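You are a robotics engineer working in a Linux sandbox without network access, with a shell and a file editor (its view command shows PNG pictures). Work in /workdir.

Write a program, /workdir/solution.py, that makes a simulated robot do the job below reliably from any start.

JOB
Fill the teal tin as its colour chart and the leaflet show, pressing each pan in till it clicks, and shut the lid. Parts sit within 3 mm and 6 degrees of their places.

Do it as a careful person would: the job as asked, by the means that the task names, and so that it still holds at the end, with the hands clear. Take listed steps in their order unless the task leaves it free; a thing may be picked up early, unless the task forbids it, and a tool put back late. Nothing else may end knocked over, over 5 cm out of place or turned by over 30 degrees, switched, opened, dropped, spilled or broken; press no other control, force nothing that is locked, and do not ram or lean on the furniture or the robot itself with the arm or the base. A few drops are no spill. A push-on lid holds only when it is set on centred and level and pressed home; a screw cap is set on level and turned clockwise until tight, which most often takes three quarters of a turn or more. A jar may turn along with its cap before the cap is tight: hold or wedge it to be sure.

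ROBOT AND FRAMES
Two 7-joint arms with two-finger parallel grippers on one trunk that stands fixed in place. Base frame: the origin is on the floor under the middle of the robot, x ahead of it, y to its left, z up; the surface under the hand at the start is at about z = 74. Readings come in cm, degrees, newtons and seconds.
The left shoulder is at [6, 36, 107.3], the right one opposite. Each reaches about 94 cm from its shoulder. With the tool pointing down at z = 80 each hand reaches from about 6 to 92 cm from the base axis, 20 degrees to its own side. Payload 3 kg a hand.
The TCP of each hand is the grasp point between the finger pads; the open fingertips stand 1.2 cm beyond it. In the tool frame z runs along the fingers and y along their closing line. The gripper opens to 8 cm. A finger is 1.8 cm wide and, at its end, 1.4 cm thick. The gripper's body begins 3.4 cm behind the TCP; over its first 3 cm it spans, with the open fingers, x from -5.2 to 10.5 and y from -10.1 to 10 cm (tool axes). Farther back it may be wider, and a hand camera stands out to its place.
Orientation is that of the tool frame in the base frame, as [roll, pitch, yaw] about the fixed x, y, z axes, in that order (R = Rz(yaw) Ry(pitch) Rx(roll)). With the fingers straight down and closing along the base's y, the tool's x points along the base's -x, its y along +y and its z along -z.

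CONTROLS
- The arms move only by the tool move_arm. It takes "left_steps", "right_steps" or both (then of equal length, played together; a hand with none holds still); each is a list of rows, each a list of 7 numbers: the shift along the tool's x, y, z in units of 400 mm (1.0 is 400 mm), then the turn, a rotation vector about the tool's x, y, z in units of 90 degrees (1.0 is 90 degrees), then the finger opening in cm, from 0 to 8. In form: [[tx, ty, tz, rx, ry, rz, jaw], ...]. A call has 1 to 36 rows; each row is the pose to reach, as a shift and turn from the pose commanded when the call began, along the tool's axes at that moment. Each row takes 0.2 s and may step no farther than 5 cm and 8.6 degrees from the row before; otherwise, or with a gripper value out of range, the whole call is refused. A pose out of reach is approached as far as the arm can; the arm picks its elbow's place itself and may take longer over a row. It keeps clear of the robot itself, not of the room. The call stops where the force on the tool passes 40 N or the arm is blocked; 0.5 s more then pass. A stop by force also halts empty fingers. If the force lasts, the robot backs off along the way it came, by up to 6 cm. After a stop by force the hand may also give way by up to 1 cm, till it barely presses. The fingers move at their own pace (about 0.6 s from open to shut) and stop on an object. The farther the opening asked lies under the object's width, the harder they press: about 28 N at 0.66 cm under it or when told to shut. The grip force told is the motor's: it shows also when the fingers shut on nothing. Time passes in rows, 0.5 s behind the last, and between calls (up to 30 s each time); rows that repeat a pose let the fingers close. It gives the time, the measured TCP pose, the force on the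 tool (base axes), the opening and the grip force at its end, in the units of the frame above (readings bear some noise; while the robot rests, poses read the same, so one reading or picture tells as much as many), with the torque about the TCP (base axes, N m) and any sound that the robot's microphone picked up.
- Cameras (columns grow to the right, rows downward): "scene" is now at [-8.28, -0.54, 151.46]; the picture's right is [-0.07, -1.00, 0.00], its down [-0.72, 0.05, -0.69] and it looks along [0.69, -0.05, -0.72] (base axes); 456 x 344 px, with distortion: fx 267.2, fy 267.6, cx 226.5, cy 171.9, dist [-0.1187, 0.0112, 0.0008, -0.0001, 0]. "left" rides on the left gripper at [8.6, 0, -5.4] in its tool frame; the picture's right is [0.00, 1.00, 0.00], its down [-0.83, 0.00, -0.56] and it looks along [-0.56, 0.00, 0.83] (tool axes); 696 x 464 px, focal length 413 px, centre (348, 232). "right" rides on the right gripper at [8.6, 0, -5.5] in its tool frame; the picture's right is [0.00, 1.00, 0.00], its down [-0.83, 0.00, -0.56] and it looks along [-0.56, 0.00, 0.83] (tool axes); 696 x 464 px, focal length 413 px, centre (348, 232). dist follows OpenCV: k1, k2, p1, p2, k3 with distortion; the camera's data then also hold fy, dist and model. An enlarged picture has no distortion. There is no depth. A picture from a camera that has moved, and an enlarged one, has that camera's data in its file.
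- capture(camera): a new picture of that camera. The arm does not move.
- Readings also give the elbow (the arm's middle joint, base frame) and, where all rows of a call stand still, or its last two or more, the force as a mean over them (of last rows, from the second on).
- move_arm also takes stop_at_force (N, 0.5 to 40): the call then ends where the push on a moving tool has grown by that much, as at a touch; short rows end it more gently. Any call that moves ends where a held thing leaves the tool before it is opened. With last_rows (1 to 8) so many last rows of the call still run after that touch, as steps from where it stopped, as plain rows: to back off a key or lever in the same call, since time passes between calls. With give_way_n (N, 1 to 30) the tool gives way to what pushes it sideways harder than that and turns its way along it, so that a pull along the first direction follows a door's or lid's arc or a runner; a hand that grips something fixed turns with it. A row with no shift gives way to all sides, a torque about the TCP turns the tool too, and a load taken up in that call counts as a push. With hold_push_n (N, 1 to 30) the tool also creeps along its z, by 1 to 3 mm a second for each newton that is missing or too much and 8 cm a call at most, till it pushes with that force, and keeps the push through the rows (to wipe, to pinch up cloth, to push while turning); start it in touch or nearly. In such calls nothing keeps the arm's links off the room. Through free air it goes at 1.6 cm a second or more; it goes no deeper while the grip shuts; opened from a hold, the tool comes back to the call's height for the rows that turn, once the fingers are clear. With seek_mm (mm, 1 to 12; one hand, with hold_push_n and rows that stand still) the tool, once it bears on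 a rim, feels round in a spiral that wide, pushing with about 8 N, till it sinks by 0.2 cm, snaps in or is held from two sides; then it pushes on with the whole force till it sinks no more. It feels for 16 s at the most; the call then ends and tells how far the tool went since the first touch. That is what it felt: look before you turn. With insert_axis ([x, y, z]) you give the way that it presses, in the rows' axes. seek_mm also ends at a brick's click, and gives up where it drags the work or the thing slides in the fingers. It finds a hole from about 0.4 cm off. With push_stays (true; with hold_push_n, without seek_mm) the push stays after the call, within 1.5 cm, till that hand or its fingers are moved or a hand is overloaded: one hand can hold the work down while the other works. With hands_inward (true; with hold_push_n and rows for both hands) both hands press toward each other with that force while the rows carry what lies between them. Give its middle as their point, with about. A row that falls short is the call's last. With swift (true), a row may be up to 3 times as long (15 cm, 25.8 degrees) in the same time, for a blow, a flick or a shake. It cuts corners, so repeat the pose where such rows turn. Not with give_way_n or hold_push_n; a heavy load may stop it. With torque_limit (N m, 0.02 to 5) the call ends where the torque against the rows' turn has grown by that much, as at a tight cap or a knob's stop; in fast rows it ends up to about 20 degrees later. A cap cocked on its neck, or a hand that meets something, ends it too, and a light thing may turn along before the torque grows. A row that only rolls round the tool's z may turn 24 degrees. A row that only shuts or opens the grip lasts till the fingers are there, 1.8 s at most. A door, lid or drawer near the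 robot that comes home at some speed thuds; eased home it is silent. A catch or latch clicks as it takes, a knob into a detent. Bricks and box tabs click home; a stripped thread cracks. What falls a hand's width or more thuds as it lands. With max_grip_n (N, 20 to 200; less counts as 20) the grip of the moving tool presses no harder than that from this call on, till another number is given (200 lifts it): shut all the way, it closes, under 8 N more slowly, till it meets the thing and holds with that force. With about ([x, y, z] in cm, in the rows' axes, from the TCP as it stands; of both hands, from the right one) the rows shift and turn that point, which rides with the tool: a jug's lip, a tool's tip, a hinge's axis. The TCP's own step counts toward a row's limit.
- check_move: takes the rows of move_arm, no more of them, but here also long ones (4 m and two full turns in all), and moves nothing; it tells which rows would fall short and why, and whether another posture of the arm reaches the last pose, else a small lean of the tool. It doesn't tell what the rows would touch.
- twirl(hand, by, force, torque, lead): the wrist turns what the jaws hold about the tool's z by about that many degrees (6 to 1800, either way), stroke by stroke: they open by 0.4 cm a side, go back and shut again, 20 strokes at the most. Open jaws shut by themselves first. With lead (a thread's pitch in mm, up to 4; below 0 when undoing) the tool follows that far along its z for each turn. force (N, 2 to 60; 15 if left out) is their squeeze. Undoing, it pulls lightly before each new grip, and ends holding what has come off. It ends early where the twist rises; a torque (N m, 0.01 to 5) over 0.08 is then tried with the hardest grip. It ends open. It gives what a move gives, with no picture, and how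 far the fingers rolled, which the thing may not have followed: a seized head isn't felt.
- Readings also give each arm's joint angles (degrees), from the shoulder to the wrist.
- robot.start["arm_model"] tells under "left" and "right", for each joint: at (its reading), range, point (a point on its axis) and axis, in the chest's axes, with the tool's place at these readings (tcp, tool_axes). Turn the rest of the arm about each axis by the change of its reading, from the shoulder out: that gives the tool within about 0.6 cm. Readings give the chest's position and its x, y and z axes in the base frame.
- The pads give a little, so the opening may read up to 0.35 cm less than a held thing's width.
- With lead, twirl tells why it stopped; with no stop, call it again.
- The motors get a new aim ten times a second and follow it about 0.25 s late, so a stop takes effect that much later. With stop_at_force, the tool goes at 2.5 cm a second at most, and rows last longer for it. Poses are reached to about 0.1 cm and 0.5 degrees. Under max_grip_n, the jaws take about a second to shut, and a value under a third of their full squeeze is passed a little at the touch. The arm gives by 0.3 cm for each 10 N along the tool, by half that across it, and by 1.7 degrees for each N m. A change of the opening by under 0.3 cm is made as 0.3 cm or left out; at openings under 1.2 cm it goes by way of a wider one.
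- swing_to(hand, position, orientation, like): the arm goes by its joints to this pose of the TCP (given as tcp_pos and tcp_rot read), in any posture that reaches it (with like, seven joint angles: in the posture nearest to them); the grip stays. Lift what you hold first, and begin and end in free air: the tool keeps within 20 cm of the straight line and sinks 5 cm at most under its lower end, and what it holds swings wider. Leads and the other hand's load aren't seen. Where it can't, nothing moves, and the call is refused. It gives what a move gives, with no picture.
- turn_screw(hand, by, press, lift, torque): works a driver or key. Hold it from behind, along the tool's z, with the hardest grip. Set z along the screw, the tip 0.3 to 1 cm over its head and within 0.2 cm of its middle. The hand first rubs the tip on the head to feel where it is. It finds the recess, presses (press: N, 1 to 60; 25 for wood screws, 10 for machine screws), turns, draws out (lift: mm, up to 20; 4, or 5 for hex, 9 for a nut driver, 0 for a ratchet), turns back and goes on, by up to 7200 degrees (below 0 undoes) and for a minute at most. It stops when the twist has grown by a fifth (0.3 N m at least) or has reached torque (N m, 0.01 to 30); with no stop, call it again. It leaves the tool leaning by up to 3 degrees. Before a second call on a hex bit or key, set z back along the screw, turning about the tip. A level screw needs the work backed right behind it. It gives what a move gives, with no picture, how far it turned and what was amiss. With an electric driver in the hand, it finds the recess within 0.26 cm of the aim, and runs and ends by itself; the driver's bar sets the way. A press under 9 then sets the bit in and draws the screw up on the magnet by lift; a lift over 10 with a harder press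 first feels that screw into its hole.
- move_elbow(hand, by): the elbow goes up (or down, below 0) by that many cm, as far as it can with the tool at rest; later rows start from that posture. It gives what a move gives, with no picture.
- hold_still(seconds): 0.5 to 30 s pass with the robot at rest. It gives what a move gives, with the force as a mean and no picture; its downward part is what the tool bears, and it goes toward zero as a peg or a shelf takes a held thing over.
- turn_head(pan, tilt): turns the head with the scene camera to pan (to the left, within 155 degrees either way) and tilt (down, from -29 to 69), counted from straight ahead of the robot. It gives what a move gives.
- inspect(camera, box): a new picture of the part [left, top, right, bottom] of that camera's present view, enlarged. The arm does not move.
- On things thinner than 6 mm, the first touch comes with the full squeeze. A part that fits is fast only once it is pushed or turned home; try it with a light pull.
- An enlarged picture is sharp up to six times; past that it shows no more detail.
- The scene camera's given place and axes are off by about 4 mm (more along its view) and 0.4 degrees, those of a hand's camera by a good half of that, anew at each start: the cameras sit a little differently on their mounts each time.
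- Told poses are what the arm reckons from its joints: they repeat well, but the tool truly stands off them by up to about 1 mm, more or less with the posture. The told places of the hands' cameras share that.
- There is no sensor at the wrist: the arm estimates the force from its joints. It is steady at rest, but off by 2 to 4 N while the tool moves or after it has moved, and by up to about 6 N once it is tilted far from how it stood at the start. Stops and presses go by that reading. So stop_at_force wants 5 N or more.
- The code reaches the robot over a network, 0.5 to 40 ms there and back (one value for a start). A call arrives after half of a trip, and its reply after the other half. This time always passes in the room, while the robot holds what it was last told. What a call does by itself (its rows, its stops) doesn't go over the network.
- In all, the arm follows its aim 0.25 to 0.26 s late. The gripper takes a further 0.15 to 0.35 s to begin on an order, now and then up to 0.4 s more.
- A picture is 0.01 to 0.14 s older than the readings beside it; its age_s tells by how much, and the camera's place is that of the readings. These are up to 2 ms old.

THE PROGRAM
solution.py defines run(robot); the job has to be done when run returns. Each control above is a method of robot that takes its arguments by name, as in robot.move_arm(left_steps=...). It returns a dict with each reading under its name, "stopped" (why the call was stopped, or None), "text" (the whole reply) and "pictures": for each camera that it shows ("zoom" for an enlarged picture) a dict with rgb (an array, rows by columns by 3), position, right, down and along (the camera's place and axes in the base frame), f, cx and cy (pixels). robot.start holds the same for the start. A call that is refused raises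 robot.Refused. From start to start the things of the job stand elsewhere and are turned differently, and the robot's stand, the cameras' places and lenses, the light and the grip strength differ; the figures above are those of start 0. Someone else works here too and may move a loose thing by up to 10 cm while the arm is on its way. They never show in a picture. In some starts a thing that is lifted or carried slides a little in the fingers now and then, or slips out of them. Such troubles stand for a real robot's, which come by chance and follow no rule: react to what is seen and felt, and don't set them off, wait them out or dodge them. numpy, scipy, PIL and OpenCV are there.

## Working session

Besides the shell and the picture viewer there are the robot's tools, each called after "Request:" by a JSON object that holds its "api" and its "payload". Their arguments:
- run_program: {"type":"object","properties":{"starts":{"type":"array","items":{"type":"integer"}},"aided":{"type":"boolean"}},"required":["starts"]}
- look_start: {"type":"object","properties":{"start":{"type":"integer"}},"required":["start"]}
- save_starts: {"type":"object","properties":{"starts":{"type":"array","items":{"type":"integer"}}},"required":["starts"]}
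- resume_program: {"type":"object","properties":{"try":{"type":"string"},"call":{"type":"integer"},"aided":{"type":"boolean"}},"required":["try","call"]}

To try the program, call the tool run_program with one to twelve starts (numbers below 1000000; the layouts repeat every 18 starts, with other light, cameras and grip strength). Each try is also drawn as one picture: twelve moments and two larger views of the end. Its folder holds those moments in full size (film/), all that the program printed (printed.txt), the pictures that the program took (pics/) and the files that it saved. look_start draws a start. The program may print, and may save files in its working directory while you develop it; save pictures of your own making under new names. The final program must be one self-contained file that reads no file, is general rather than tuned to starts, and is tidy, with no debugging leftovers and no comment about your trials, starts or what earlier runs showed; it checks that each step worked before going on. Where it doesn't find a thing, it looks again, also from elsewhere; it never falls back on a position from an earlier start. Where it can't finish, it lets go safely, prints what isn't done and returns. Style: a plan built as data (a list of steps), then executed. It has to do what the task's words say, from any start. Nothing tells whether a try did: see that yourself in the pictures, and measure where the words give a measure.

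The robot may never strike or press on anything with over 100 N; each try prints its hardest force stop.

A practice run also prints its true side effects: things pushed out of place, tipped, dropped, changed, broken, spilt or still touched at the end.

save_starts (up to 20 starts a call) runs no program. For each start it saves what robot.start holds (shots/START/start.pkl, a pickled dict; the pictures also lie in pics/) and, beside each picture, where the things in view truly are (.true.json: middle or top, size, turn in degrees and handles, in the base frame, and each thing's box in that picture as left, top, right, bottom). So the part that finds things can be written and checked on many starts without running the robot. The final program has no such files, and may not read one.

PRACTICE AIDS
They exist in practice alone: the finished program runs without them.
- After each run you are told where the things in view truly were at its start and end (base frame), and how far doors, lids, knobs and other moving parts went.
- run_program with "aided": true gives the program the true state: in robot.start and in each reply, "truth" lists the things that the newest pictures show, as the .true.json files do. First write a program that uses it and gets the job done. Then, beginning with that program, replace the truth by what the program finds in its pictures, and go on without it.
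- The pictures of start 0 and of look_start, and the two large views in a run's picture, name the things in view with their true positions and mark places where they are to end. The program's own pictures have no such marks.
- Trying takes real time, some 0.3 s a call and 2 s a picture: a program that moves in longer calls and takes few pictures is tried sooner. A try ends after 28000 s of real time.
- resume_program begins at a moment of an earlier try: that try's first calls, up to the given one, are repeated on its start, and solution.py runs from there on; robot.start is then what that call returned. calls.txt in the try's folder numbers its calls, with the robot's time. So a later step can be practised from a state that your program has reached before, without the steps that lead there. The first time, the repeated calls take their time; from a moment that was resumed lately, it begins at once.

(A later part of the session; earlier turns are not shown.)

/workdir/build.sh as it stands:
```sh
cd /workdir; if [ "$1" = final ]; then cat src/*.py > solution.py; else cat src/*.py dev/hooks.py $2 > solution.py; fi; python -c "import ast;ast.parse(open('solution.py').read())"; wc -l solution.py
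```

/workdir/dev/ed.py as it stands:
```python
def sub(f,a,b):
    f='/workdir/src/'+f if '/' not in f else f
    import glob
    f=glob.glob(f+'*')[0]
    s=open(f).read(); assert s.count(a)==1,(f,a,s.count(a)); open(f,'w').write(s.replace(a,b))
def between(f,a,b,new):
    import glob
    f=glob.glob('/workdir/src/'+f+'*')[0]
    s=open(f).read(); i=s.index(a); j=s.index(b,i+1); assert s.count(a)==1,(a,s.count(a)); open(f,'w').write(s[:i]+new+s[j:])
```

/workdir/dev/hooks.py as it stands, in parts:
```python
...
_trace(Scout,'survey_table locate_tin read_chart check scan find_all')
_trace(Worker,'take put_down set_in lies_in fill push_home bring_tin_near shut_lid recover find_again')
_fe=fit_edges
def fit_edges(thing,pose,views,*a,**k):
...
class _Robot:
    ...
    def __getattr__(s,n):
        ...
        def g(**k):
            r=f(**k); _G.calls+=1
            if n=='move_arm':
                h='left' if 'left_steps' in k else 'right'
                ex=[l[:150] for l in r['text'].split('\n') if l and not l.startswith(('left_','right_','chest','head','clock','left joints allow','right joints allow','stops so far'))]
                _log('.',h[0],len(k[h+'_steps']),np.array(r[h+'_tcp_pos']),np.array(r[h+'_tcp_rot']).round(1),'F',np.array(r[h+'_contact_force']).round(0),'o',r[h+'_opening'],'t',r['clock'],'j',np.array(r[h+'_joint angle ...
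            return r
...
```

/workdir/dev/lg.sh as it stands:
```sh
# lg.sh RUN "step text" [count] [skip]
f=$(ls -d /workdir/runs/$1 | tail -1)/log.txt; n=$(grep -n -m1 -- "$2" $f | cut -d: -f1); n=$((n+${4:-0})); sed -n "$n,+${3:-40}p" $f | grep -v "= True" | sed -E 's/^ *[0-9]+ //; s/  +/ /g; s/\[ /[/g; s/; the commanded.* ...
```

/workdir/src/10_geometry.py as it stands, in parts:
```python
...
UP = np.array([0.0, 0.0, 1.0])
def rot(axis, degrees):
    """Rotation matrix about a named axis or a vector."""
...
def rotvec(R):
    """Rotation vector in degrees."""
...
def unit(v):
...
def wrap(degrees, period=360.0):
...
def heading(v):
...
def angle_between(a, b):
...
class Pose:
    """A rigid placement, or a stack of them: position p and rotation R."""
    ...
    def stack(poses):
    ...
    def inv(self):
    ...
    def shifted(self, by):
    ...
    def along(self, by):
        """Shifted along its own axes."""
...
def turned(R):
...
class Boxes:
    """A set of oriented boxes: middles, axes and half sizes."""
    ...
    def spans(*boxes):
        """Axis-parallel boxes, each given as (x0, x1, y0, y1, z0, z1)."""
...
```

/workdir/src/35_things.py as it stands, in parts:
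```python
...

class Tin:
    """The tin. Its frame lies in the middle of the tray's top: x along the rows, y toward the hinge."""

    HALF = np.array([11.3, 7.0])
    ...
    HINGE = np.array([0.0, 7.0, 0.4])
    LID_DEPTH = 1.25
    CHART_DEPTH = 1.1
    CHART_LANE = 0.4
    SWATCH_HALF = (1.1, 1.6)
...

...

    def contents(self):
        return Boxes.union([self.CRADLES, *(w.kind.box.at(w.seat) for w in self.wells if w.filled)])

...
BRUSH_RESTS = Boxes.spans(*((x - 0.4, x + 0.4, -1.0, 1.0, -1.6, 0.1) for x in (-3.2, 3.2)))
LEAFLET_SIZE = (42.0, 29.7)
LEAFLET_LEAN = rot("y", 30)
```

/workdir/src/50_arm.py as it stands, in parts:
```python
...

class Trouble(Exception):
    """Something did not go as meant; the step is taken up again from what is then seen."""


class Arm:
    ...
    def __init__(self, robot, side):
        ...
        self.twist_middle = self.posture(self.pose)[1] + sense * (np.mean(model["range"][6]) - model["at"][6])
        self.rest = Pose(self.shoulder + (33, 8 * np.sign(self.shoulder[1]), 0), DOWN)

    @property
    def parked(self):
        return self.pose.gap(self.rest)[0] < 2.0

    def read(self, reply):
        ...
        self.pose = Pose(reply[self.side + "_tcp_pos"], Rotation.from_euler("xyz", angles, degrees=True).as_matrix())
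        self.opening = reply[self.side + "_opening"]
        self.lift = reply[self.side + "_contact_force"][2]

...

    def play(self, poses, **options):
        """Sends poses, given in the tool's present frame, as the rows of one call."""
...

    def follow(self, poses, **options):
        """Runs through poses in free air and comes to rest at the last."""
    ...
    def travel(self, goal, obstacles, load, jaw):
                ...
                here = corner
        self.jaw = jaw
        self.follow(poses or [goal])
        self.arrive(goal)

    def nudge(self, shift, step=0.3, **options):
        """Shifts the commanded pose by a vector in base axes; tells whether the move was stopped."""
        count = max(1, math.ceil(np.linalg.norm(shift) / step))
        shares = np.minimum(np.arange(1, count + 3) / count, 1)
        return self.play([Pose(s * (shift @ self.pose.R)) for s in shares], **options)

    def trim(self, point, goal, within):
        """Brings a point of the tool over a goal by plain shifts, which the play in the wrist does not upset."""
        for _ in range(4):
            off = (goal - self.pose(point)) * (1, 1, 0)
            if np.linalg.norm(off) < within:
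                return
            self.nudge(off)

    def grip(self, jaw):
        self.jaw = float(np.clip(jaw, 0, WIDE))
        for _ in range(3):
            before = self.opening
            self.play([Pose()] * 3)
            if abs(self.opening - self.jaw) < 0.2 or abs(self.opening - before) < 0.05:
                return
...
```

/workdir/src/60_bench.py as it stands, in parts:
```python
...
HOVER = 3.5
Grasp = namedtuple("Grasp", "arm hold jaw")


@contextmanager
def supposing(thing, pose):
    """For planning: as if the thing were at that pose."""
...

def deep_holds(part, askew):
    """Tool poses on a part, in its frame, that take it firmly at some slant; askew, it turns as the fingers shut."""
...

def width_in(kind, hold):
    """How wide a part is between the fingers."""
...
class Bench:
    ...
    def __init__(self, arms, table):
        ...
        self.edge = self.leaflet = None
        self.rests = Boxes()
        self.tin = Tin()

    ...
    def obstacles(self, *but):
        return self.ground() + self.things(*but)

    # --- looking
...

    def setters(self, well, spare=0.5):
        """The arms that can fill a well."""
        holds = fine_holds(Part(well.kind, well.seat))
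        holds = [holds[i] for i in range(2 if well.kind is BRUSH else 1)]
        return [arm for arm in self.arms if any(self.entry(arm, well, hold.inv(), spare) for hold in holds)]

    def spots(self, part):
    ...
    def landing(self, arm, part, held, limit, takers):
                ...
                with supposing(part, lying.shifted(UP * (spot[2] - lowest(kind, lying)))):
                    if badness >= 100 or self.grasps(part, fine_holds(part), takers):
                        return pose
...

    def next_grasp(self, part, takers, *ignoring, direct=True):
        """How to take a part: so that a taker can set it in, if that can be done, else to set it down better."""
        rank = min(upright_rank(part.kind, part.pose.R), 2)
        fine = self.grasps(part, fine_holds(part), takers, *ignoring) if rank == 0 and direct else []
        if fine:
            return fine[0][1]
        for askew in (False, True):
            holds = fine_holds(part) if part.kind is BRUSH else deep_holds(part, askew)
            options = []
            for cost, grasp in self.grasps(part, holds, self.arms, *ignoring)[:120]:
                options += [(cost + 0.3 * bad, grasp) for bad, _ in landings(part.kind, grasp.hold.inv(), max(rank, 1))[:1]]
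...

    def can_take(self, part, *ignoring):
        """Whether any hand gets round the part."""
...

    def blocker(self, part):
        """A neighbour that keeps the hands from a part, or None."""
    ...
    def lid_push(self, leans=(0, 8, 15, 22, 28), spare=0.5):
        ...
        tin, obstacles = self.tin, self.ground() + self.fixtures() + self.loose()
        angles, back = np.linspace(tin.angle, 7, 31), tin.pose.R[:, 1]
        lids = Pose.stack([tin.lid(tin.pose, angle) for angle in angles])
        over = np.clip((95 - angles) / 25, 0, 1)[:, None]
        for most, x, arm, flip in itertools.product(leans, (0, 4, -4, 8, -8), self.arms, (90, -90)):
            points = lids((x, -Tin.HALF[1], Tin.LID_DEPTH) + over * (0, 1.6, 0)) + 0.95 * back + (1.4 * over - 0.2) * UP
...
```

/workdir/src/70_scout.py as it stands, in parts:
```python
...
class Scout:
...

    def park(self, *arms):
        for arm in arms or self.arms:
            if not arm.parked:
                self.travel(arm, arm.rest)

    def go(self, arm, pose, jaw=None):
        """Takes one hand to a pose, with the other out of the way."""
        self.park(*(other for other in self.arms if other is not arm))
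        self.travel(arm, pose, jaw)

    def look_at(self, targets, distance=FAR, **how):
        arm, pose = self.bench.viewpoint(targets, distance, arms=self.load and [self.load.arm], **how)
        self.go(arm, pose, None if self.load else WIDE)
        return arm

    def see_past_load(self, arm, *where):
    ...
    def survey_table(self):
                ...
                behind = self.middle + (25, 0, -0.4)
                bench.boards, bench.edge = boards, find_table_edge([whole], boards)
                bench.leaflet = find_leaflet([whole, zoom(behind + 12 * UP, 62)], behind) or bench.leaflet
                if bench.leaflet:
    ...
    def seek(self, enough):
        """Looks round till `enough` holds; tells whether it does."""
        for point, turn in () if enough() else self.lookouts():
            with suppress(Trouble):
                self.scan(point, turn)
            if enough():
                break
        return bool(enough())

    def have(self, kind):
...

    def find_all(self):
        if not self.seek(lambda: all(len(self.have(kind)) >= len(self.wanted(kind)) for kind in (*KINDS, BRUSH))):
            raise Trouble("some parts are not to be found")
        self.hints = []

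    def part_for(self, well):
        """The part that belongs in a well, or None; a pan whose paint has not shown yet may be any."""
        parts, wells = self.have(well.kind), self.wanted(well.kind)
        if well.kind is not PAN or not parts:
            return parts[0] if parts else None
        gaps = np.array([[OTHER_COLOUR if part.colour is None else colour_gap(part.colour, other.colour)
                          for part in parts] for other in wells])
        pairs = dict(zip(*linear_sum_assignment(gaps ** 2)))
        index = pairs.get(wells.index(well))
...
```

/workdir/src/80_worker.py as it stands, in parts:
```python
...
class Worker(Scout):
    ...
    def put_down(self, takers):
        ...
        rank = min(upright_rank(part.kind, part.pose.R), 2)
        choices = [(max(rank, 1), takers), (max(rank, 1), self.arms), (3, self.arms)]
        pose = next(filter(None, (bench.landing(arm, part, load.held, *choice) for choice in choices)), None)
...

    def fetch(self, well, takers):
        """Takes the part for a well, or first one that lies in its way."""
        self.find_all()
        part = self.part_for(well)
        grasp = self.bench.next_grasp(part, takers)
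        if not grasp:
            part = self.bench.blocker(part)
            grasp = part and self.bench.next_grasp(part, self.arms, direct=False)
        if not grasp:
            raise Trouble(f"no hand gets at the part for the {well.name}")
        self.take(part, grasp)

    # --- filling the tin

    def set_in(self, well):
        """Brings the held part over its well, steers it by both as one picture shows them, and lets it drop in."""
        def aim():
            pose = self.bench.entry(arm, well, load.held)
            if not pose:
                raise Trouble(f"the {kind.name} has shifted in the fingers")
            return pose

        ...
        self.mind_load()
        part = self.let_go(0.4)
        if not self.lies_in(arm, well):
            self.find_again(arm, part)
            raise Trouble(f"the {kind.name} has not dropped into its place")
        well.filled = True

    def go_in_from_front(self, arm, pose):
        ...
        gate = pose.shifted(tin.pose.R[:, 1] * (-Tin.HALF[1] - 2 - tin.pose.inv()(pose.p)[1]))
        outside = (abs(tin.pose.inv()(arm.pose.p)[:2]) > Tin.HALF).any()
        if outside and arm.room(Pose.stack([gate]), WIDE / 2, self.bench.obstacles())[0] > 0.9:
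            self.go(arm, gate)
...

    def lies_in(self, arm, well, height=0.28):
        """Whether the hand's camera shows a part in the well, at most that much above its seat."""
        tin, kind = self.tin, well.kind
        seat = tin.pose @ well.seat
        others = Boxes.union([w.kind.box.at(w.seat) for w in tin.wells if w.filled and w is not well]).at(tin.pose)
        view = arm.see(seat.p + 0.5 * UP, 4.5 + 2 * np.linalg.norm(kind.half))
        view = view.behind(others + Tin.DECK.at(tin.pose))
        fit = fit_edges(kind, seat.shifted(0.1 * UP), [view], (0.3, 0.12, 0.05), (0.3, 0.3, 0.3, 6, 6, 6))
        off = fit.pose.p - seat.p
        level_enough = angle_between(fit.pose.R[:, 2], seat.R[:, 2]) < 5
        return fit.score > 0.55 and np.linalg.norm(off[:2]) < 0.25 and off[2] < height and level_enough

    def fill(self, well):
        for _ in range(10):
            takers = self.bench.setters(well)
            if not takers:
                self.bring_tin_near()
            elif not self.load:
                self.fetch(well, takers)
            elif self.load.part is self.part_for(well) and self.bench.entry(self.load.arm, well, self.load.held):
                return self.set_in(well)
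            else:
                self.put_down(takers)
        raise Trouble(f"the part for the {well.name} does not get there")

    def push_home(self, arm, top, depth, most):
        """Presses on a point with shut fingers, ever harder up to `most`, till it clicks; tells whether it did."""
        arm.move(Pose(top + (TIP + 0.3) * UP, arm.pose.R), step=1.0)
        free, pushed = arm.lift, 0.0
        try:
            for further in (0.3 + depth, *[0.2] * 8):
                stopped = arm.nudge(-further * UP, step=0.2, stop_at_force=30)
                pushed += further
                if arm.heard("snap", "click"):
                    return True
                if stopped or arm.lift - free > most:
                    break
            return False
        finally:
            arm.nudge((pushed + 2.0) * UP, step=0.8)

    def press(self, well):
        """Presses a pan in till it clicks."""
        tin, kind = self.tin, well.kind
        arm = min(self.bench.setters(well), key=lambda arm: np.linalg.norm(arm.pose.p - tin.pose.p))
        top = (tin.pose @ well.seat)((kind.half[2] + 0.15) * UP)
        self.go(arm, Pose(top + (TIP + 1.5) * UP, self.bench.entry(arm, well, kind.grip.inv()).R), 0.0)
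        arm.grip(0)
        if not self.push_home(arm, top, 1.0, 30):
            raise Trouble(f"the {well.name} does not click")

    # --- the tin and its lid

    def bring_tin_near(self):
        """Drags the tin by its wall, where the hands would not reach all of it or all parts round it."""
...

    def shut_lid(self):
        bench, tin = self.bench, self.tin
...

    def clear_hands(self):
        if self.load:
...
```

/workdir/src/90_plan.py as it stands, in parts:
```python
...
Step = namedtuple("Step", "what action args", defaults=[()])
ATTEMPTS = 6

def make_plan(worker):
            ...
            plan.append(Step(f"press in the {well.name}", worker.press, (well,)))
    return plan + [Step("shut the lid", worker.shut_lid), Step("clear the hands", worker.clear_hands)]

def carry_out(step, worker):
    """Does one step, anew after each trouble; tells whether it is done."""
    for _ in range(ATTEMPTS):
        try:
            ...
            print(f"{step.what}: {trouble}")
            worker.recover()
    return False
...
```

View /tmp/m.png

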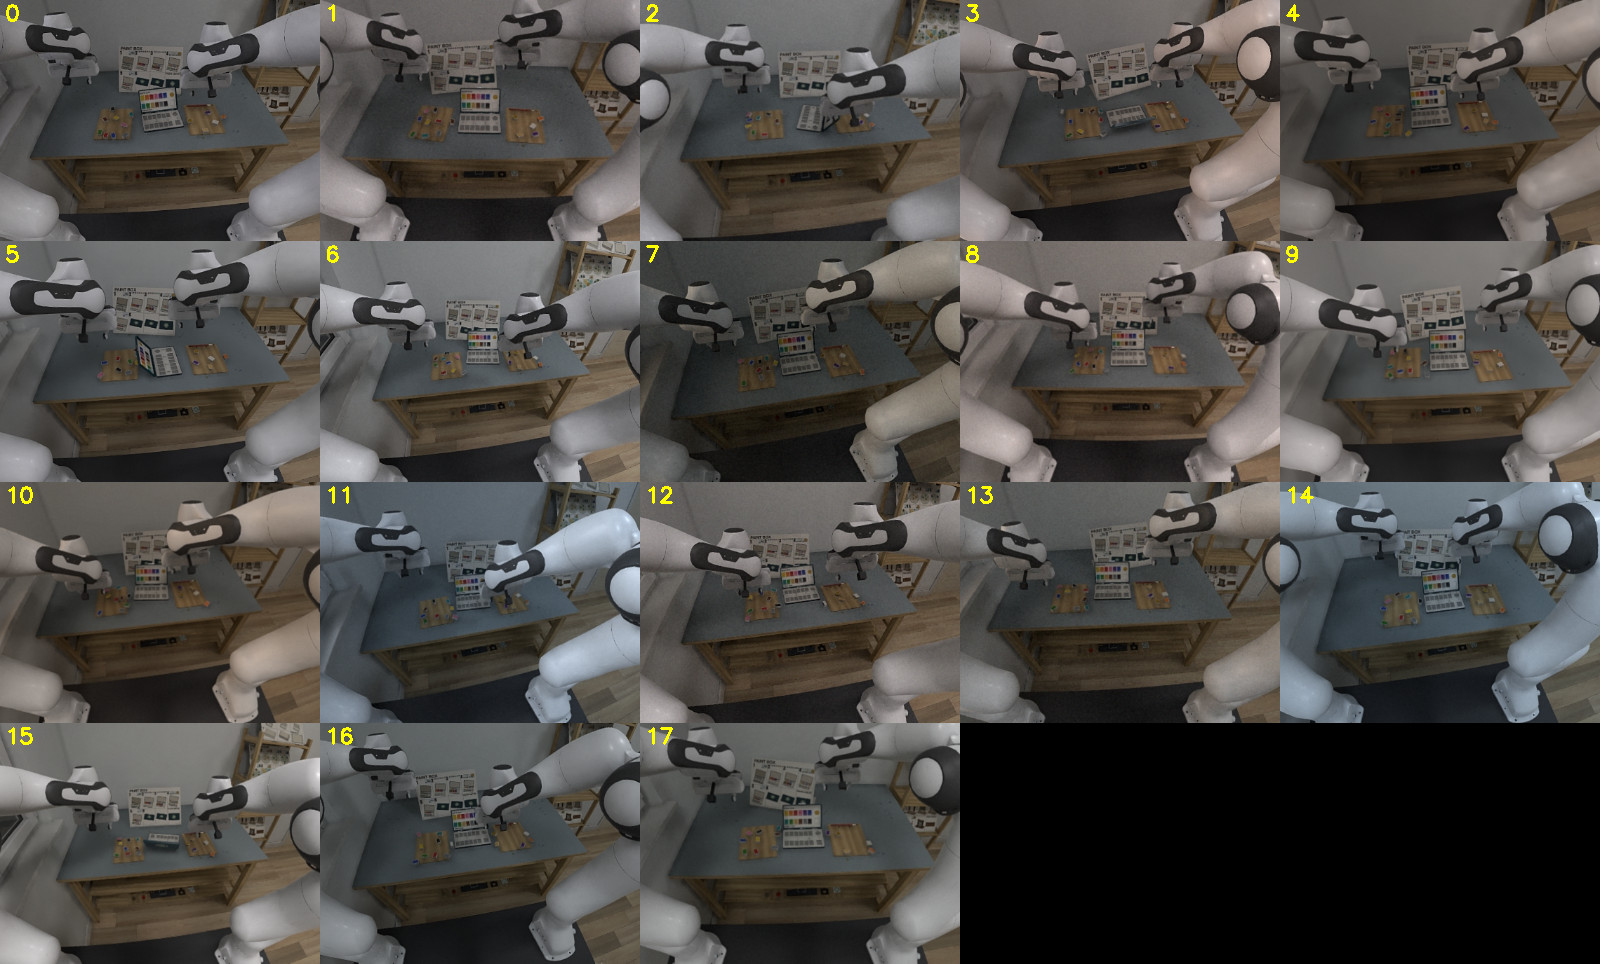

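```bash
cd /workdir && for r in 014_start21 014_start1; do sed -n '/STEP shut the lid/,$p' runs/$r/log.txt | grep -v "= True" | sed -E 's/^ *[0-9]+ //; s/  +/ /g; s/\[ /[/g; s/; the commanded.*//; s/ j \[[^]]*\] e \[[^]]*\]//' | cut -c1-150 | tail -17; done; cat src/42_parts.py src/44_brush_chart.py
```

```text
c580 locate_tin
c581 . r 20 [62.09 -18.62 99.21] [-176.9 -12. -175.8] F [-0. -1. 2.] o 7.96 t 781.2
c582 . r 3 [61.58 -18.85 99.23] [-180. -14.3 -162.9] F [1. 2. 1.] o 7.96 t 782.3
c584 locate_tin p584 Fit(([65.98 -17.46 74.51] y96.1 t0.2) s0.87 n2208) d [0.08 -0.08 0. ] 0.2
c585 . r 20 [50.1 -19.26 99.21] [178.2 1.9 -27.7] F [-1. -1. 1.] o 0.0 t 787.2
c586 . r 10 [47.27 -19.39 89.08] [-179.9 0.1 6.3] F [-0. 1. 1.] o 0.0 t 789.8
c587 . r 3 [47.28 -19.39 89.08] [-179.9 0. 6.3] F [-0. 1. 1.] o 0.0 t 790.9
c588 . r 5 [47.32 -19.48 85.15] [-179.8 0. 6.3] F [0. 2. -0.] o 0.0 t 793.2
c589 . r 20 [61.97 -17.99 88. ] [179.7 0.2 5.8] F [-1. 2. -0.] o 0.0 t 797.7
c590 . r 16 [70.18 -17.23 78.87] [179.8 0.1 5.8] F [-1. -0. 1.] o 0.0 t 801.4
c590 push_home right [70.18 -17.23 77.56] 1.8 25
c591 . r 2 [70.18 -17.23 79.11] [179.8 0.1 5.8] F [-1. 0. 1.] o 0.0 t 802.4
c592 . r 13 [70.25 -17.16 77.68] [179.8 0. 5.8] F [-5. -2. 15.] o 0.0 t 805.5 heard: click
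c593 . r 8 [70.16 -17.2 81.1 ] [179.8 0.1 5.8] F [-1. 0. -1.] o 0.0 t 807.6
c593 #### STEP clear the hands
c594 . r 20 [53.85 -31.12 107.23] [-179.9 -0.1 -91.3] F [-0. 1. -0.] o 0.0 t 812.1
c595 . r 13 [38.87 -43.96 107.18] [-179.7 0.4 179.9] F [-1. -1. -1.] o 0.0 t 815.3
c443 #### STEP shut the lid
c443 shut_lid
c443 locate_tin
c444 . r 17 [53.37 -3.01 99.37] [-179.7 -14.3 -145.3] F [-1. 1. -1.] o 8.0 t 534.9
c446 locate_tin p446 Fit(([56.98 -0.42 74.81] y-91.3 t0.3) s0.98 n2188) d [-0.03 0.02 0.12] 0.3
c447 . r 14 [39.09 -44.1 107.3 ] [179.8 -0.3 -180. ] F [0. 1. -1.] o 8.0 t 538.8
c448 . l 17 [75.6 -0.72 89.98] [-179.8 0.1 178.9] F [2. -1. -1.] o 0.0 t 542.8
c449 . l 3 [75.6 -0.74 89.94] [-179.8 0.1 178.9] F [2. -0. -0.] o 0.0 t 544.0
c450 . l 6 [75.34 -0.78 85.74] [-179.8 0.1 178.9] F [2. -1. 0.] o 0.0 t 546.4
c451 . l 20 [60.84 -0.53 88.24] [179.9 -0.3 178.5] F [0. -2. 0.] o 0.0 t 550.9
c452 . l 16 [52.79 -0.27 79.26] [179.8 -0.3 178.5] F [0. -0. -1.] o 0.0 t 554.6
c452 push_home left [52.79 -0.27 77.86] 1.8 25
c453 . l 2 [52.77 -0.27 79.36] [179.8 -0.3 178.5] F [1. -2. -2.] o 0.0 t 555.5
c454 . l 13 [52.82 -0.33 77.63] [179.9 -0.1 178.5] F [-2. 1. 6.] o 0.0 t 558.7 heard: click
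c455 . l 8 [52.79 -0.3 81.37] [179.8 -0.3 178.5] F [1. -1. -0.] o 0.0 t 560.8
c455 #### STEP clear the hands
c456 . l 19 [38.76 43.95 107.28] [-179.9 -0.1 180. ] F [1. -2. -2.] o 0.0 t 565.3
def patches(view, ground, dark):
    """Four-sided or round regions of a part's size that are darker (or whiter) than all round them.

    Each is given as the way to its middle, its two half sides (as tangents) and whether it is round.
    """
    white = view.smooth(0.7).min(2)
    found = []
    for threshold in np.geomspace(white.max(), max(0.15 * white.max(), 1.0), 26)[1:]:
        _, labels, stats, middles = cv2.connectedComponentsWithStats(np.uint8((white < threshold) == dark), connectivity=4)
        for label in np.nonzero(stats[1:, 4] > 60)[0] + 1:
            left, top, width, height, area = stats[label]
            depth = ground.cast(view.eye, view.eye + view.rays(middles[label]))[0] - 1.5
            cut = min(left, top, *(view.size - (left + width, top + height))) < 2
            if cut or not 1.2 < area * (depth / view.f[0]) ** 2 < 20 or area < 0.3 * width * height:
                continue
            mask = np.uint8(labels[top:top + height, left:left + width] == label)
            border = cv2.findContours(mask, cv2.RETR_EXTERNAL, cv2.CHAIN_APPROX_NONE)[0][0]
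            hull = cv2.convexHull(border)
            if area > 0.92 * cv2.contourArea(hull):
                corners = hull[:, 0] + (left + 0.5, top + 0.5)
                found.append(patch_shape(view, corners + 0.5 * unit(corners - middles[label])))
    groups = []
    for patch in found:
        same = [g for g in groups if patch.like(g[-1])]
        same[0].append(patch) if same else groups.append([patch])
    return [group[len(group) // 2] for group in sorted(groups, key=len, reverse=True) if len(group) > 1]


class Patch(namedtuple("Patch", "sight sides round")):
    def like(self, other):
        size, other_size = (math.sqrt(abs(np.linalg.det(p.sides))) for p in (self, other))
        return np.linalg.norm(self.sight[:, 2] - other.sight[:, 2]) < 0.2 * size and abs(size / other_size - 1) < 0.12

    def poses(self, eye, half):
        """The poses of a face of this half size that would look so; its z points out of the face."""
        for quarter in range(2):
            shape = self.sides @ rot("z", 90 * quarter)[:2, :2] / half
            _, scales, axes = np.linalg.svd(shape)
            for lean in (-1, 1):
                face = np.vstack([shape / scales[0], lean * math.sqrt(1 - (scales[1] / scales[0]) ** 2) * axes[1]]).T
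                yield Pose(eye + self.sight[:, 2] / scales[0], self.sight @ np.column_stack([*face, np.cross(*face)]))
            if self.round:
                return


def patch_shape(view, hull):
    rays = view.rays(hull)
    ahead = rays.mean(0)
    for _ in range(2):
        sight = turn_onto(-UP, ahead) @ rot("x", 180)
        xy = rays @ sight
        xy = np.float32(100 * xy[:, :2] / xy[:, 2:])
        m = cv2.moments(xy)
        ahead = sight @ (m["m10"] / m["m00"], m["m01"] / m["m00"], 100)
    stretch = np.linalg.cholesky(np.array([[m["mu20"], m["mu11"]], [m["mu11"], m["mu02"]]]) / m["m00"])
    even = np.linalg.solve(stretch, xy.T).T
    radius = np.linalg.norm(even, axis=1)
    _, size, angle = cv2.minAreaRect(np.float32(even))
    is_round = radius.max() < 2.17
    sides = stretch @ rot("z", angle)[:2, :2] @ np.diag([1, -1]) * (2 if is_round else math.sqrt(3)) / 100
    return Patch(sight, sides, is_round)


def faces(kind, dark):
    """The faces of a kind of part that show paint (dark) or are white, with their half sizes."""
    x, y, z = kind.half
    if dark:
        return [(Pose((0, 0, z)), kind.half[:2] - kind.rim)] if kind.rim else []
    flat = [(Pose((0, 0, -z), rot("x", 180)), kind.half[:2])]
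    if kind.round:
        return flat
    spins = [Pose(R=rot("z", turn)) for turn in ((0, 180) if kind.rim else (0,))]
    return flat + [(face @ spin, half) for spin in spins for face, half in
                   ((Pose((x, 0, 0), rot("y", 90)), (z, y)), (Pose((0, y, 0), rot("x", -90)), (x, z)))]


def lowest(kind, pose):
    return pose(kind.hull)[:, 2].min()


def squared(pose):
    """The pose turned by the least so that one of its faces is level."""
    axis = pose.R[:, abs(pose.R[2]).argmax()]
    return Pose(pose.p, turn_onto(axis * np.sign(axis[2]), UP) @ pose.R)


def fit_part(kind, pose, views, reaches=(0.3, 0.15, 0.05)):
    """Fits a part that lies about there: flat, unless the pictures speak for a slant."""
    free = fit_edges(kind, pose, views, reaches, (1.0, 1.0, 0.4, 20, 20, 20))
    slant = free.pose.gap(squared(free.pose))[1]
    fit = free._replace(score=free.score - 0.03 - 0.1 * (slant > 35))
    if slant < 22:
        flat = fit_edges(kind, squared(free.pose), views, reaches, (1.0, 1.0, 0.4, 0.02, 0.02, 20))
        fit = max(fit, flat, key=lambda f: f.score)
    if kind is ERASER and fit.pose.R[2, 2] < 0:
        fit = fit._replace(pose=fit.pose @ Pose(R=rot("x", 180)))
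    return fit


def paint_colour(kind, pose, view):
    """The paint's colour against the white of the rim, or None where it does not show."""
    top = kind.half[2] * UP
    if not kind.rim or angle_between(pose.R[:, 2], view.eye - pose(top)) > 68:
        return None
    paint = pose(np.concatenate([kind.points * share for share in (0.2, 0.4, 0.6)]) + top)
    rim = pose(kind.points - kind.normals * kind.rim / 2 + top)
    paint, rim = (view.colours(points[view.sees(points)], 0.5) if view.sees(points).mean() > 0.4 else None
                  for points in (paint, rim))
    if paint is None or rim is None:
        return None
    return np.median(paint, 0) / np.maximum(np.percentile(rim, 75, axis=0), 1.0)


def find_parts(view, ground, known):
    """The parts that a picture shows on the boxes `ground`, but for those in the boxes `known`."""
    parts = []
    for dark in (True, False):
        for patch in patches(view, ground, dark):
            way = patch.sight[:, 2]
            spot = view.eye + way * ground.cast(view.eye, view.eye + way)[0]
            if Boxes.union([known, view.hidden, *(part.boxes() for part in parts)]).grown(0.1).hide(view.eye, spot)[0]:
                continue
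            floor = ground.top(spot + way * 0.8 / way[2] + 3 * UP)[0]
            tries = []
            for kind in (kind for kind in KINDS if kind.round == patch.round):
                for face, half in faces(kind, dark):
                    for pose in (face_pose @ face.inv() for face_pose in patch.poses(view.eye, np.array(half))):
                        slide = (floor - lowest(kind, pose)) / way[2]
                        if abs(slide) < 1.5 + 0.1 * np.linalg.norm(spot - view.eye):
                            fit = fit_part(kind, pose.shifted(slide * way), [view])
                            if view.frames(fit.pose(kind.hull), -8).all() and fit.seen > 60:
                                tries.append(Part(kind, fit.pose, paint_colour(kind, fit.pose, view), fit.score))
            best = max(tries, key=lambda part: part.score, default=None)
            if best and best.score > 0.7:
                parts.append(best)
    return parts


def find_brush(view, ground):
    """The brush, found by its long red handle, or None."""
    colours = np.log(view.smooth(1.0) + 8)
    redness, tries = colours[..., 0] - colours[..., 1], []
    for threshold in np.median(redness) + np.array([0.45, 0.65]):
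        _, labels, stats, _ = cv2.connectedComponentsWithStats(np.uint8(redness > threshold))
        for label in np.nonzero(stats[1:, 4] > 300)[0] + 1:
            pixels = np.argwhere(labels == label)[:, ::-1] + 0.5
            floor = ground.top(view.on_level(pixels.mean(0), ground.top(view.eye)[0] + 1.5) + 3 * UP)[0]
            for height in (0.5, 1.6):
                points = view.on_level(pixels, floor + height)
                axis = np.linalg.eigh(np.cov(points.T))[1][:, 2]
                ends = np.percentile((points - points.mean(0)) @ axis, (0.3, 99.7))
                for sense in (-1, 1) if 11.0 < np.ptp(ends) < 14.5 else ():
                    middle = points.mean(0) + axis * (ends.mean() + 2.1 * sense)
                    tries.append(fit_part(BRUSH, Pose(middle, turn_onto(UP, sense * axis)), [view], (0.5, 0.2, 0.08)))
    best = max(tries, key=lambda fit: fit.score, default=None)
    return Part(BRUSH, best.pose, None, best.score) if best and best.score > 0.7 else None


def chart_colours(tin, view, angle):
    """For each well whose swatch the picture shows: that swatch's colour against the paper."""
    lid, colours = tin.lid(tin.pose, angle), {}
    paint = np.array([(x, y, Tin.CHART_DEPTH - 0.02) for x in (-0.5, 0, 0.5) for y in (-0.9, -0.3, 0.3, 0.9)])
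    in_the_way = tin.lid_boxes(tin.pose, angle)
    for well in tin.rows[0] + tin.rows[1]:
        points = lid(paint + (*well.swatch, 0))
        paper = lid(paint * (1, 0.2, 1) + (well.swatch[0], Tin.CHART_LANE, 0))
        both = np.concatenate([points, paper])
        if (view.sees(both) & ~in_the_way.hide(view.eye, both)).all():
            colours[well] = np.median(view.colours(points), 0) / np.maximum(np.median(view.colours(paper), 0), 1.0)
    return colours


def lid_angle(tin, view):
    """How far the lid stands open, from where the swatches lie; None if they do not show."""
    swatches = np.array([well.swatch for well in tin.rows[0] + tin.rows[1]])
    points = np.array([(x, y, Tin.CHART_DEPTH) for x in np.arange(-10.3, 6.5, 0.15) for y in np.arange(-4.3, 5.1, 0.2)])
    paper = (abs(points[:, None, :2] - swatches) > Tin.SWATCH_HALF).any(2).all(1)
    likeness = {}
    for angle in range(80, 171):
        lid = tin.lid(tin.pose, angle)
        seen = view.frames(lid(points))
        if seen.mean() > 0.6 and lid.inv()(view.eye)[2] < -3:
            white = np.log(view.colours(lid(points[seen])).min(1) + 8)
            likeness[angle] = np.corrcoef(white, paper[seen])[0, 1]
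    best = max(likeness, key=likeness.get, default=None)
    return best if best and likeness[best] > 0.4 else None


def colour_gap(a, b):
    lab = cv2.cvtColor(np.float32([[a, b]]).clip(0, 1.1) / 1.1, cv2.COLOR_RGB2Lab)[0]
    return float(np.linalg.norm(lab[0] - lab[1]))
```

```bash
cd /workdir && cp -r src src_bak1 && cat > /tmp/e.py <<'EOF'
exec(open('/workdir/dev/ed.py').read())
# ---- arm
sub('50','''class Trouble(Exception):''','''EASY_POSTURE = [0.0, -30.0, 0.0, 150.0, 0.0, 60.0, 0.0]


class Trouble(Exception):''')
sub('50','''        self.rest = Pose(self.shoulder + (33, 8 * np.sign(self.shoulder[1]), 0), DOWN)

    @property
    def parked(self):
        return self.pose.gap(self.rest)[0] < 2.0
''','''        self.outward = np.sign(self.shoulder[1])
        self.rest = Pose(self.shoulder + (32, 4 * self.outward, 0), DOWN)

    @property
    def twisted(self):
        """Whether the upper arm has rolled over, which takes the joints near their ends."""
        return abs(self.joints[2]) > 90

    @property
    def parked(self):
        return self.pose.gap(self.rest)[0] < 2.0 and not self.twisted
''')
sub('50','''        self.opening = reply[self.side + "_opening"]
''','''        self.opening, self.joints = reply[self.side + "_opening"], reply[self.side + "_joint angles"]
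''')
between('50','    def play(self','    def follow(self','''    def order(self, control, **arguments):
        """Calls a control that moves the arm; tells why it was stopped, if it was."""
        try:
            self.read(control(**arguments))
        except self.robot.Refused as refusal:
            raise Trouble(f"a move of the {self.side} hand was refused: {refusal}") from refusal
        return self.reply["stopped"]

    def play(self, poses, **options):
        """Sends poses, given in the tool's present frame, as the rows of one call."""
        rows = [[float(x) for x in (*(p.p / 40), *(rotvec(p.R) / 90), self.jaw)] for p in poses]
        return self.order(self.robot.move_arm, **{self.side + "_steps": rows}, **options)

''')
sub('50','''        self.jaw = jaw
        self.follow(poses or [goal])
        self.arrive(goal)
''','''        self.jaw = jaw
        for first in range(0, max(len(poses), 1), 16):
            leg = poses[first:first + 16] or [goal]
            self.follow(self.between(self.pose, leg[0], 4.8, 8.2) + leg[1:])
            self.lift_elbow()
        self.arrive(goal)

    def lift_elbow(self):
        """Left to itself the elbow wanders aside, toward the walls and the ends of the joints."""
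        if abs(np.sin(np.radians(self.joints[1:3])).prod()) > 0.2:
            with suppress(Trouble):
                self.order(self.robot.move_elbow, hand=self.side, by=20)

    def lay_by(self):
        """A pose high over the hand's present way, from which the arm can swing to its rest."""
        way = self.outward * min(0.0, self.outward * heading(self.pose.p - self.shoulder))
        return Pose(self.shoulder + 56 * rot("z", way)[:, 0], tool(way))

    def swing_to_rest(self):
        angles = Rotation.from_matrix(self.rest.R).as_euler("xyz", degrees=True)
        self.order(self.robot.swing_to, hand=self.side, position=self.rest.p.tolist(), orientation=angles.tolist(),
                   like=EASY_POSTURE)
        self.arrive(self.rest)
''')
# ---- bench
between('60','def deep_holds','def width_in','''def deep_holds(part, skews, any_way=False):
    """Tool poses on a part, in its frame, that take it firmly at some slant; askew, it turns as the fingers shut.

    The fingers close across its width or length, so that it can be turned upright; `any_way` adds its height.
    """
    axes, holds = (part.pose @ steadied(part)).R, []
    lines = [rot("z", spin)[:, 0] for spin in range(0, 360, 30 if part.kind.round else 90)] + [UP, -UP] * any_way
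    for across in np.array(lines) @ axes.T if part.kind is not BRUSH else ():
        down = unit(across[2] * across - UP)
        for yaw, roll in skews if abs(across[2]) < 0.55 else ():
            R = rot("z", yaw) @ np.column_stack([np.cross(across, down), across, down]) @ rot("x", roll)
            holds += [Pose(part.pose.p, R @ rot("y", -pitch)).along((0, 0, -back)) for pitch in (0, -12, -22, 12, 24, 34, 43)
                      for back in (0.8, 1.15, 1.35 + 0.015 * abs(pitch), *[1.65] * any_way)]
    return part.pose.inv() @ Pose.stack(holds)


''')
sub('60','''Grasp = namedtuple("Grasp", "arm hold jaw")
''','''Grasp = namedtuple("Grasp", "arm hold jaw")
SQUARE = [(0, 0)]
ASKEW = list(itertools.product((0, -18, 18), (0, -10, 10)))[1:]
FAR_ASKEW = list(itertools.product((0, -18, 18, -33, 33), (0, -12, 12, -24, 24)))[1:]
''')
sub('60','''    if kind.round:
        flat = held.R @ (line * (1, 1, 0))''','''    if kind.round and abs(line[2]) < 0.7:
        flat = held.R @ (line * (1, 1, 0))''')
sub('60','''        self.rests = Boxes()
''','''        self.rests = self.walls = Boxes()
''')
sub('60','''        return self.ground() + self.things(*but)
''','''        return self.ground() + self.walls + self.things(*but)
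''')
sub('60','''        for askew in (False, True):
            holds = fine_holds(part) if part.kind is BRUSH else deep_holds(part, askew)
''','''        for skews in (SQUARE, ASKEW):
            holds = fine_holds(part) if part.kind is BRUSH else deep_holds(part, skews)
''')
between('60','    def can_take(self','    def blocker','''    def any_grasp(self, part):
        """Some hold on a part that lies awkwardly, to carry it to a free place however it may lie there; or None."""
        for skews in (SQUARE, ASKEW, FAR_ASKEW):
            for _, grasp in self.grasps(part, deep_holds(part, skews, any_way=True), self.arms)[:12]:
                if self.landing(grasp.arm, part, grasp.hold.inv(), 4, ()):
                    return grasp
        return None

    def can_take(self, part, *ignoring):
        """Whether any hand gets round the part."""
        def holds():
            yield fine_holds(part)
            yield from (deep_holds(part, skews) for skews in (SQUARE, ASKEW))

        return any(self.grasps(part, these, self.arms, *ignoring) for these in holds())

''')
sub('60','''                    if badness >= 100 or self.grasps(part, fine_holds(part), takers):''','''                    if badness >= 100 or not takers or self.grasps(part, fine_holds(part), takers):''')
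sub('60','''    def next_grasp(self, part, takers, *ignoring, direct=True):''','''    def next_grasp(self, part, takers, direct=True):''')
sub('60','''fine_holds(part), takers, *ignoring) if rank''','''fine_holds(part), takers) if rank''')
sub('60','''self.grasps(part, holds, self.arms, *ignoring)[:120]''','''self.grasps(part, holds, self.arms)[:120]''')
sub('60','''        for most, x, arm, flip in itertools.product(leans, (0, 4, -4, 8, -8), self.arms, (90, -90)):''','''        for most, x, arm, flip in itertools.product(leans, (0, 4, -4, 8, -8), self.nearest_first(self.arms), (90, -90)):''')
sub('60','''    def setters(self, well, spare=0.5):
        """The arms that can fill a well."""
        holds = fine_holds(Part(well.kind, well.seat))
        holds = [holds[i] for i in range(2 if well.kind is BRUSH else 1)]
        return [arm for arm in self.arms if any(self.entry(arm, well, hold.inv(), spare) for hold in holds)]
''','''    def nearest_first(self, arms):
        return sorted(arms, key=lambda arm: np.linalg.norm(arm.pose.p - self.tin.pose.p))

    def setters(self, well, spare=0.5):
        """The arms that can fill a well."""
        holds = fine_holds(Part(well.kind, well.seat))
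        holds = [holds[i] for i in range(2 if well.kind is BRUSH else 1)]
        return self.nearest_first(arm for arm in self.arms if any(self.entry(arm, well, h.inv(), spare) for h in holds))
''')
# ---- scout
between('70','    def park(self','    def look_at','''    def park(self, *arms):
        for arm in arms or self.arms:
            if not arm.parked:
                with suppress(Trouble):
                    self.travel(arm, arm.lay_by())
                if arm.pose.p[2] < self.bench.table + 25:
                    raise Trouble(f"the {arm.side} hand does not get clear of the table")
                arm.swing_to_rest()

    def go(self, arm, pose, jaw=None):
        """Takes one hand to a pose, with the other out of the way."""
        self.park(*(other for other in self.arms if other is not arm or arm.twisted))
        self.travel(arm, pose, jaw)

''')
sub('70','''                bench.boards, bench.edge = boards, find_table_edge([whole], boards)
''','''                edge = find_table_edge([whole], boards)
                bench.boards, bench.edge = boards, edge.along(edge.inv()(self.middle) * (0, 1, 0))
                bench.walls = BEYOND_TABLE.at(bench.edge)
''')
sub('35','''LEAFLET_SIZE =''','''BEYOND_TABLE = Boxes.spans((-60, 100, 67, 120, 0, 100), (-60, 100, -120, -67, 0, 100))
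LEAFLET_SIZE =''')
between('70','    def find_all(self','    def part_for','''    def find_all(self):
        """Looks for all that is yet to go into the tin; what stays hidden is sought again when its turn comes."""
        self.seek(lambda: all(len(self.have(kind)) >= len(self.wanted(kind)) for kind in (*KINDS, BRUSH)))
        self.hints = []

    def find_for(self, well):
        if self.hints or not self.part_for(well):
            self.find_all()
        if not self.part_for(well):
            raise Trouble(f"the part for the {well.name} is not to be found")
        return self.part_for(well)

''')
sub('70','''        """Looks round till `enough` holds; tells whether it does."""
        for point, turn in () if enough() else self.lookouts():
            with suppress(Trouble):
                self.scan(point, turn)
            if enough():
                break
        return bool(enough())
''','''        """Looks round till `enough` holds."""
        for point, turn in self.lookouts():
            if enough():
                return
            with suppress(Trouble):
                self.scan(point, turn)
''')
# ---- worker
sub('80','''(max(rank, 1), self.arms), (3, self.arms)]''','''(max(rank, 1), self.arms), (3, ()), (4, ())]''')
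between('80','    def fetch(self','    # --- filling the tin','''    def fetch(self, well, takers):
        """Takes the part for a well, or first does what it takes to get at it."""
        bench, part = self.bench, self.find_for(well)
        distance, turn = well.miss(self.tin.pose.inv() @ part.pose)
        if distance < 0.6 and turn < 20 and not bench.grasps(part, fine_holds(part), takers):
            return self.coax(takers[0], well, part)
        grasp = bench.next_grasp(part, takers)
        if grasp:
            return self.take(part, grasp)
        blocker = bench.blocker(part)
        grasp = blocker and bench.next_grasp(blocker, self.arms, direct=False)
        if grasp:
            return self.take(blocker, grasp)
        grasp = bench.any_grasp(part)
        if grasp:
            return self.take(part, grasp)
        if self.tin.covers(part.pose.p) or bench.can_take(part, *bench.parts):
            raise Trouble(f"no hand gets at the part for the {well.name}")
        return self.bring_tin_near()

''')
sub('80','''        outside = (abs(tin.pose.inv()(arm.pose.p)[:2]) > Tin.HALF).any()
        if outside and arm.room''','''        if not tin.covers(arm.pose.p) and arm.room''')
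between('80','    def lies_in(self','    def push_home','''    def lies_in(self, arm, well, height=0.28):
        """Whether the hand's camera shows a part in the well, at most that much above its seat."""
        tin, kind = self.tin, well.kind
        seat = tin.pose @ well.seat
        others = Boxes.union([w.kind.box.at(w.seat) for w in tin.wells if w.filled and w is not well]).at(tin.pose)
        view = arm.see(seat.p + 0.5 * UP, 4.5 + 2 * np.linalg.norm(kind.half))
        view = view.behind(others + Tin.DECK.at(tin.pose))
        fit = fit_edges(kind, seat.shifted(0.1 * UP), [view], (0.3, 0.12, 0.05), (0.3, 0.3, 0.3, 6, 6, 6))
        distance, turn = well.miss(tin.pose.inv() @ fit.pose)
        return fit.score > 0.55 and distance < 0.25 and turn < 5 and fit.pose.p[2] - seat.p[2] < height

    def hover_over(self, arm, well, height):
        """Brings the shut fingertips to that height over the part in a well."""
        top = (self.tin.pose @ well.seat).p + well.kind.half[0 if well.kind is BRUSH else 2] * UP
        holds = fine_holds(Part(well.kind, well.seat))
        entry = self.bench.entry(arm, well, holds[0].inv()) or self.bench.entry(arm, well, holds[1].inv())
        self.go(arm, Pose(top + (TIP + height) * UP, entry.R), 0.0)
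        arm.grip(0)
        return top

    def coax(self, arm, well, part):
        """Strokes a part that has caught on the rim of its well, too deep to be gripped, till it drops in."""
        top = self.hover_over(arm, well, HOVER)
        self.watch_tin(arm, well.seat.p * (1, 1, 0))
        self.bench.parts.remove(part)
        if not self.lies_in(arm, well) and self.check(arm, part):
            way = (self.tin.pose @ well.seat).p - part.pose(part.kind.foot) + 0.5 * part.pose.R[:, 2] * (part.kind is not BRUSH)
            highest = part.pose(part.kind.hull)[:, 2].max()
            arm.move(Pose((*top[:2], highest + TIP + 0.3), arm.pose.R), step=1.0)
            arm.nudge(-0.55 * UP, step=0.1, stop_at_force=5)
            arm.nudge(0.3 * unit(way * (1, 1, 0)), step=0.1)
            arm.nudge(HOVER * UP, step=1.0)
        self.accept(arm, well, part)

    def accept(self, arm, well, part):
        if not self.lies_in(arm, well):
            self.find_again(arm, part)
            raise Trouble(f"the {part.kind.name} has not dropped into its place")
        well.filled = True

    def fill(self, well):
        for _ in range(12):
            if well.filled:
                return
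            takers = self.bench.setters(well)
            if not takers:
                self.bring_tin_near()
            elif not self.load:
                self.fetch(well, takers)
            elif self.load.part is self.part_for(well) and self.bench.entry(self.load.arm, well, self.load.held):
                self.set_in(well)
            else:
                self.put_down(takers)
        raise Trouble(f"the part for the {well.name} does not get there")

''')
sub('80','''        part = self.let_go(0.4)
        if not self.lies_in(arm, well):
            self.find_again(arm, part)
            raise Trouble(f"the {kind.name} has not dropped into its place")
        well.filled = True
''','''        self.accept(arm, well, self.let_go(0.4))
''')
between('80','    def press(self','    # --- the tin and its lid','''    def press(self, well):
        """Presses a pan in till it clicks; one that lies fully down and yields to no push is home already."""
        self.fill(well)
        arm = self.bench.setters(well)[0]
        top = self.hover_over(arm, well, 1.65)
        if any(self.push_home(arm, top + 0.15 * UP, 1.0, 30) for _ in range(2)):
            return
        if not self.lies_in(arm, well, 0.15):
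            well.filled = False
            self.hints.append(top)
            raise Trouble(f"the {well.name} does not click")

''')
between('80','    def shut_lid(self','    def clear_hands','''    def lid_way(self):
        way = self.bench.lid_push()
        if not way:
            raise Trouble("no hand gets at the lid")
        return way

    def lower_lid(self):
        """Pushes the lid over from behind, till it lies on its clasp."""
        if not self.bench.lid_push():
            self.bring_tin_near()
        arm, path = self.lid_way()
        self.go(arm, path[0], 0.0)
        arm.grip(0)
        try:
            arm.follow(arm.between(arm.pose, path[1], 1.0), stop_at_force=TOUCH)
            arm.follow(arm.between(arm.pose, path[2], 0.4) + path[3:])
        except Trouble:
            arm.nudge(UP * (path[0].p[2] + 2 - arm.pose.p[2]), step=2.0)
            raise
        self.tin.angle = Tin.AJAR

    def snap_lid(self):
        arm, path = self.lid_way()
        self.go(arm, path[-1], 0.0)
        top = np.array([*arm.pose.p[:2], self.tin.pose.p[2] + Tin.HINGE[2] + Tin.LID_DEPTH])
        if not self.push_home(arm, top + 1.4 * UP, 1.8, 25):
            raise Trouble("the lid does not click shut")

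    # --- when something goes wrong

    def recover(self, again):
        """Lifts the hands off whatever they met; after a bump, or when trouble comes again, looks round anew."""
        bumped = any(arm.reply["stopped"] for arm in self.arms)
        with suppress(Trouble):
            self.mind_load()
        for arm in self.arms:
            if arm.pose.p[2] < self.bench.table + 8:
                with suppress(Trouble):
                    if not self.load and arm.opening > arm.jaw + 0.3:
                        arm.grip(arm.opening + 1.0)
                    arm.nudge(3 * UP, step=1.0)
        if (bumped or again) and self.tin.pose and self.tin.angle > Tin.AJAR:
            with suppress(Trouble):
                self.park()
                self.locate_tin()

''')
sub('60','np.linspace(tin.angle, 7, 31)','np.linspace(tin.angle, Tin.AJAR, 31)')
sub('35','''    LID_DEPTH = 1.25
''','''    LID_DEPTH = 1.25
    AJAR = 7.0
''')
sub('35','''    def contents(self):''','''    def covers(self, point):
        return (abs(self.pose.inv()(point)[:2]) < self.HALF).all()

    def contents(self):''')
sub('35','''

class Tin:''','''
    def miss(self, pose):
        """How far a part at this pose (in the tin's frame) lies beside its seat, and by what angle it is turned."""
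        turn = angle_between(pose.R[:, 2], self.seat.R[:, 2])
        spin = 0.0 if self.kind.round else abs(wrap(pose.yaw, 180))
        return np.linalg.norm((pose.p - self.seat.p)[:2]), max(turn, spin)


class Tin:''')
sub('90','''    return plan + [Step("shut the lid", worker.shut_lid), Step("clear the hands", worker.clear_hands)]''',
'''    return plan + [Step("find the filled tin", worker.locate_tin),
                   Step("lower the lid", worker.lower_lid),
                   Step("press the lid shut", worker.snap_lid),
                   Step("clear the hands", worker.clear_hands)]''')
sub('90','''    for _ in range(ATTEMPTS):''','''    for attempt in range(ATTEMPTS):''')
sub('90','''worker.recover()''','''worker.recover(again=attempt > 1)''')
sub('90','ATTEMPTS = 6','ATTEMPTS = 8')
sub('/workdir/dev/hooks.py','bring_tin_near shut_lid recover find_again','bring_tin_near lower_lid snap_lid coax recover find_again')
sub('/workdir/dev/hooks.py','''            if n=='move_arm':
                h='left' if 'left_steps' in k else 'right'
''','''            if n in('move_arm','move_elbow','swing_to'):
                h=k.get('hand') or ('left' if 'left_steps' in k else 'right')
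''')
sub('/workdir/dev/hooks.py',"len(k[h+'_steps'])","len(k[h+'_steps']) if n=='move_arm' else n")
sub('/workdir/dev/hooks.py',"'left joints allow','right joints allow','stops so far'))]","'left joints allow','right joints allow','stops so far')) and (n!='move_elbow' or 'out of reach' not in l)]")
EOF
python /tmp/e.py && sh build.sh && grep -n "def find_table_edge" -A22 src/40_finding.py
```

```text
2238 solution.py
72:def find_table_edge(views, boards):
73-    """A pose on the table's wooden front edge, its x pointing across the top."""
74-    middle = np.mean([b.p for b in boards], 0) - BOARD_HEIGHT * UP
75-    wood, top = (np.array([(x, y, 0) for x in xs for y in range(-40, 41, 4)]) for xs in ((-2, -0.9), (0.9, 2.5)))
76-    (score, pose), = search(views, woodiness, wood, top, middle - (30, 0, 0), 16, range(-30, 31, 2), 0.6, 1)
77-    return pose if score > 0.35 else Pose(middle - (BOARD_HALF[0] + 2, 0, 0))
78-
79-
80-def find_leaflet(views, middle):
81-    """The pose of the leaflet's foot, its x pointing backward, or None."""
82-    half, height = LEAFLET_SIZE[0] / 2, LEAFLET_SIZE[1]
83-
84-    def probes(beyond, drawn):
85-        foot = [(y, -beyond) for y in np.linspace(1 - half, half - 1, 6)]
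86-        flanks = [(side * (half + beyond), h) for side in (-1, 1) for h in (2, 5, 8, 11.5)]
87-        drawings = [(y + dy, drawn) for y in (5.1, -5.1, -15.3) for dy in (-2.5, 2.5)]
88-        return np.array([(0, y, h) for y, h in foot + flanks + drawings]) @ LEAFLET_LEAN.T
89-
90-    sheet = Edges.ring(rectangle(0, 0, height / 2, half), False, signed=0.5, step=0.7, trim=0.5)
91-    sheet = sheet.at(Pose(LEAFLET_LEAN @ (0, 0, height / 2), LEAFLET_LEAN @ rot("y", -90)))
92-    guesses = search(views, paperiness, probes(-0.6, 11.5), probes(1.3, 8), middle, 25, range(-45, 46, 3), 0.6, 12)
93-    slack = (3, 3, 0.2, 0.1, 1.0, 6)
94-    best = max((fit_edges(sheet, pose, views[-1:], (3.0, 1.5, 0.7, 0.3), slack) for _, pose in guesses),
```

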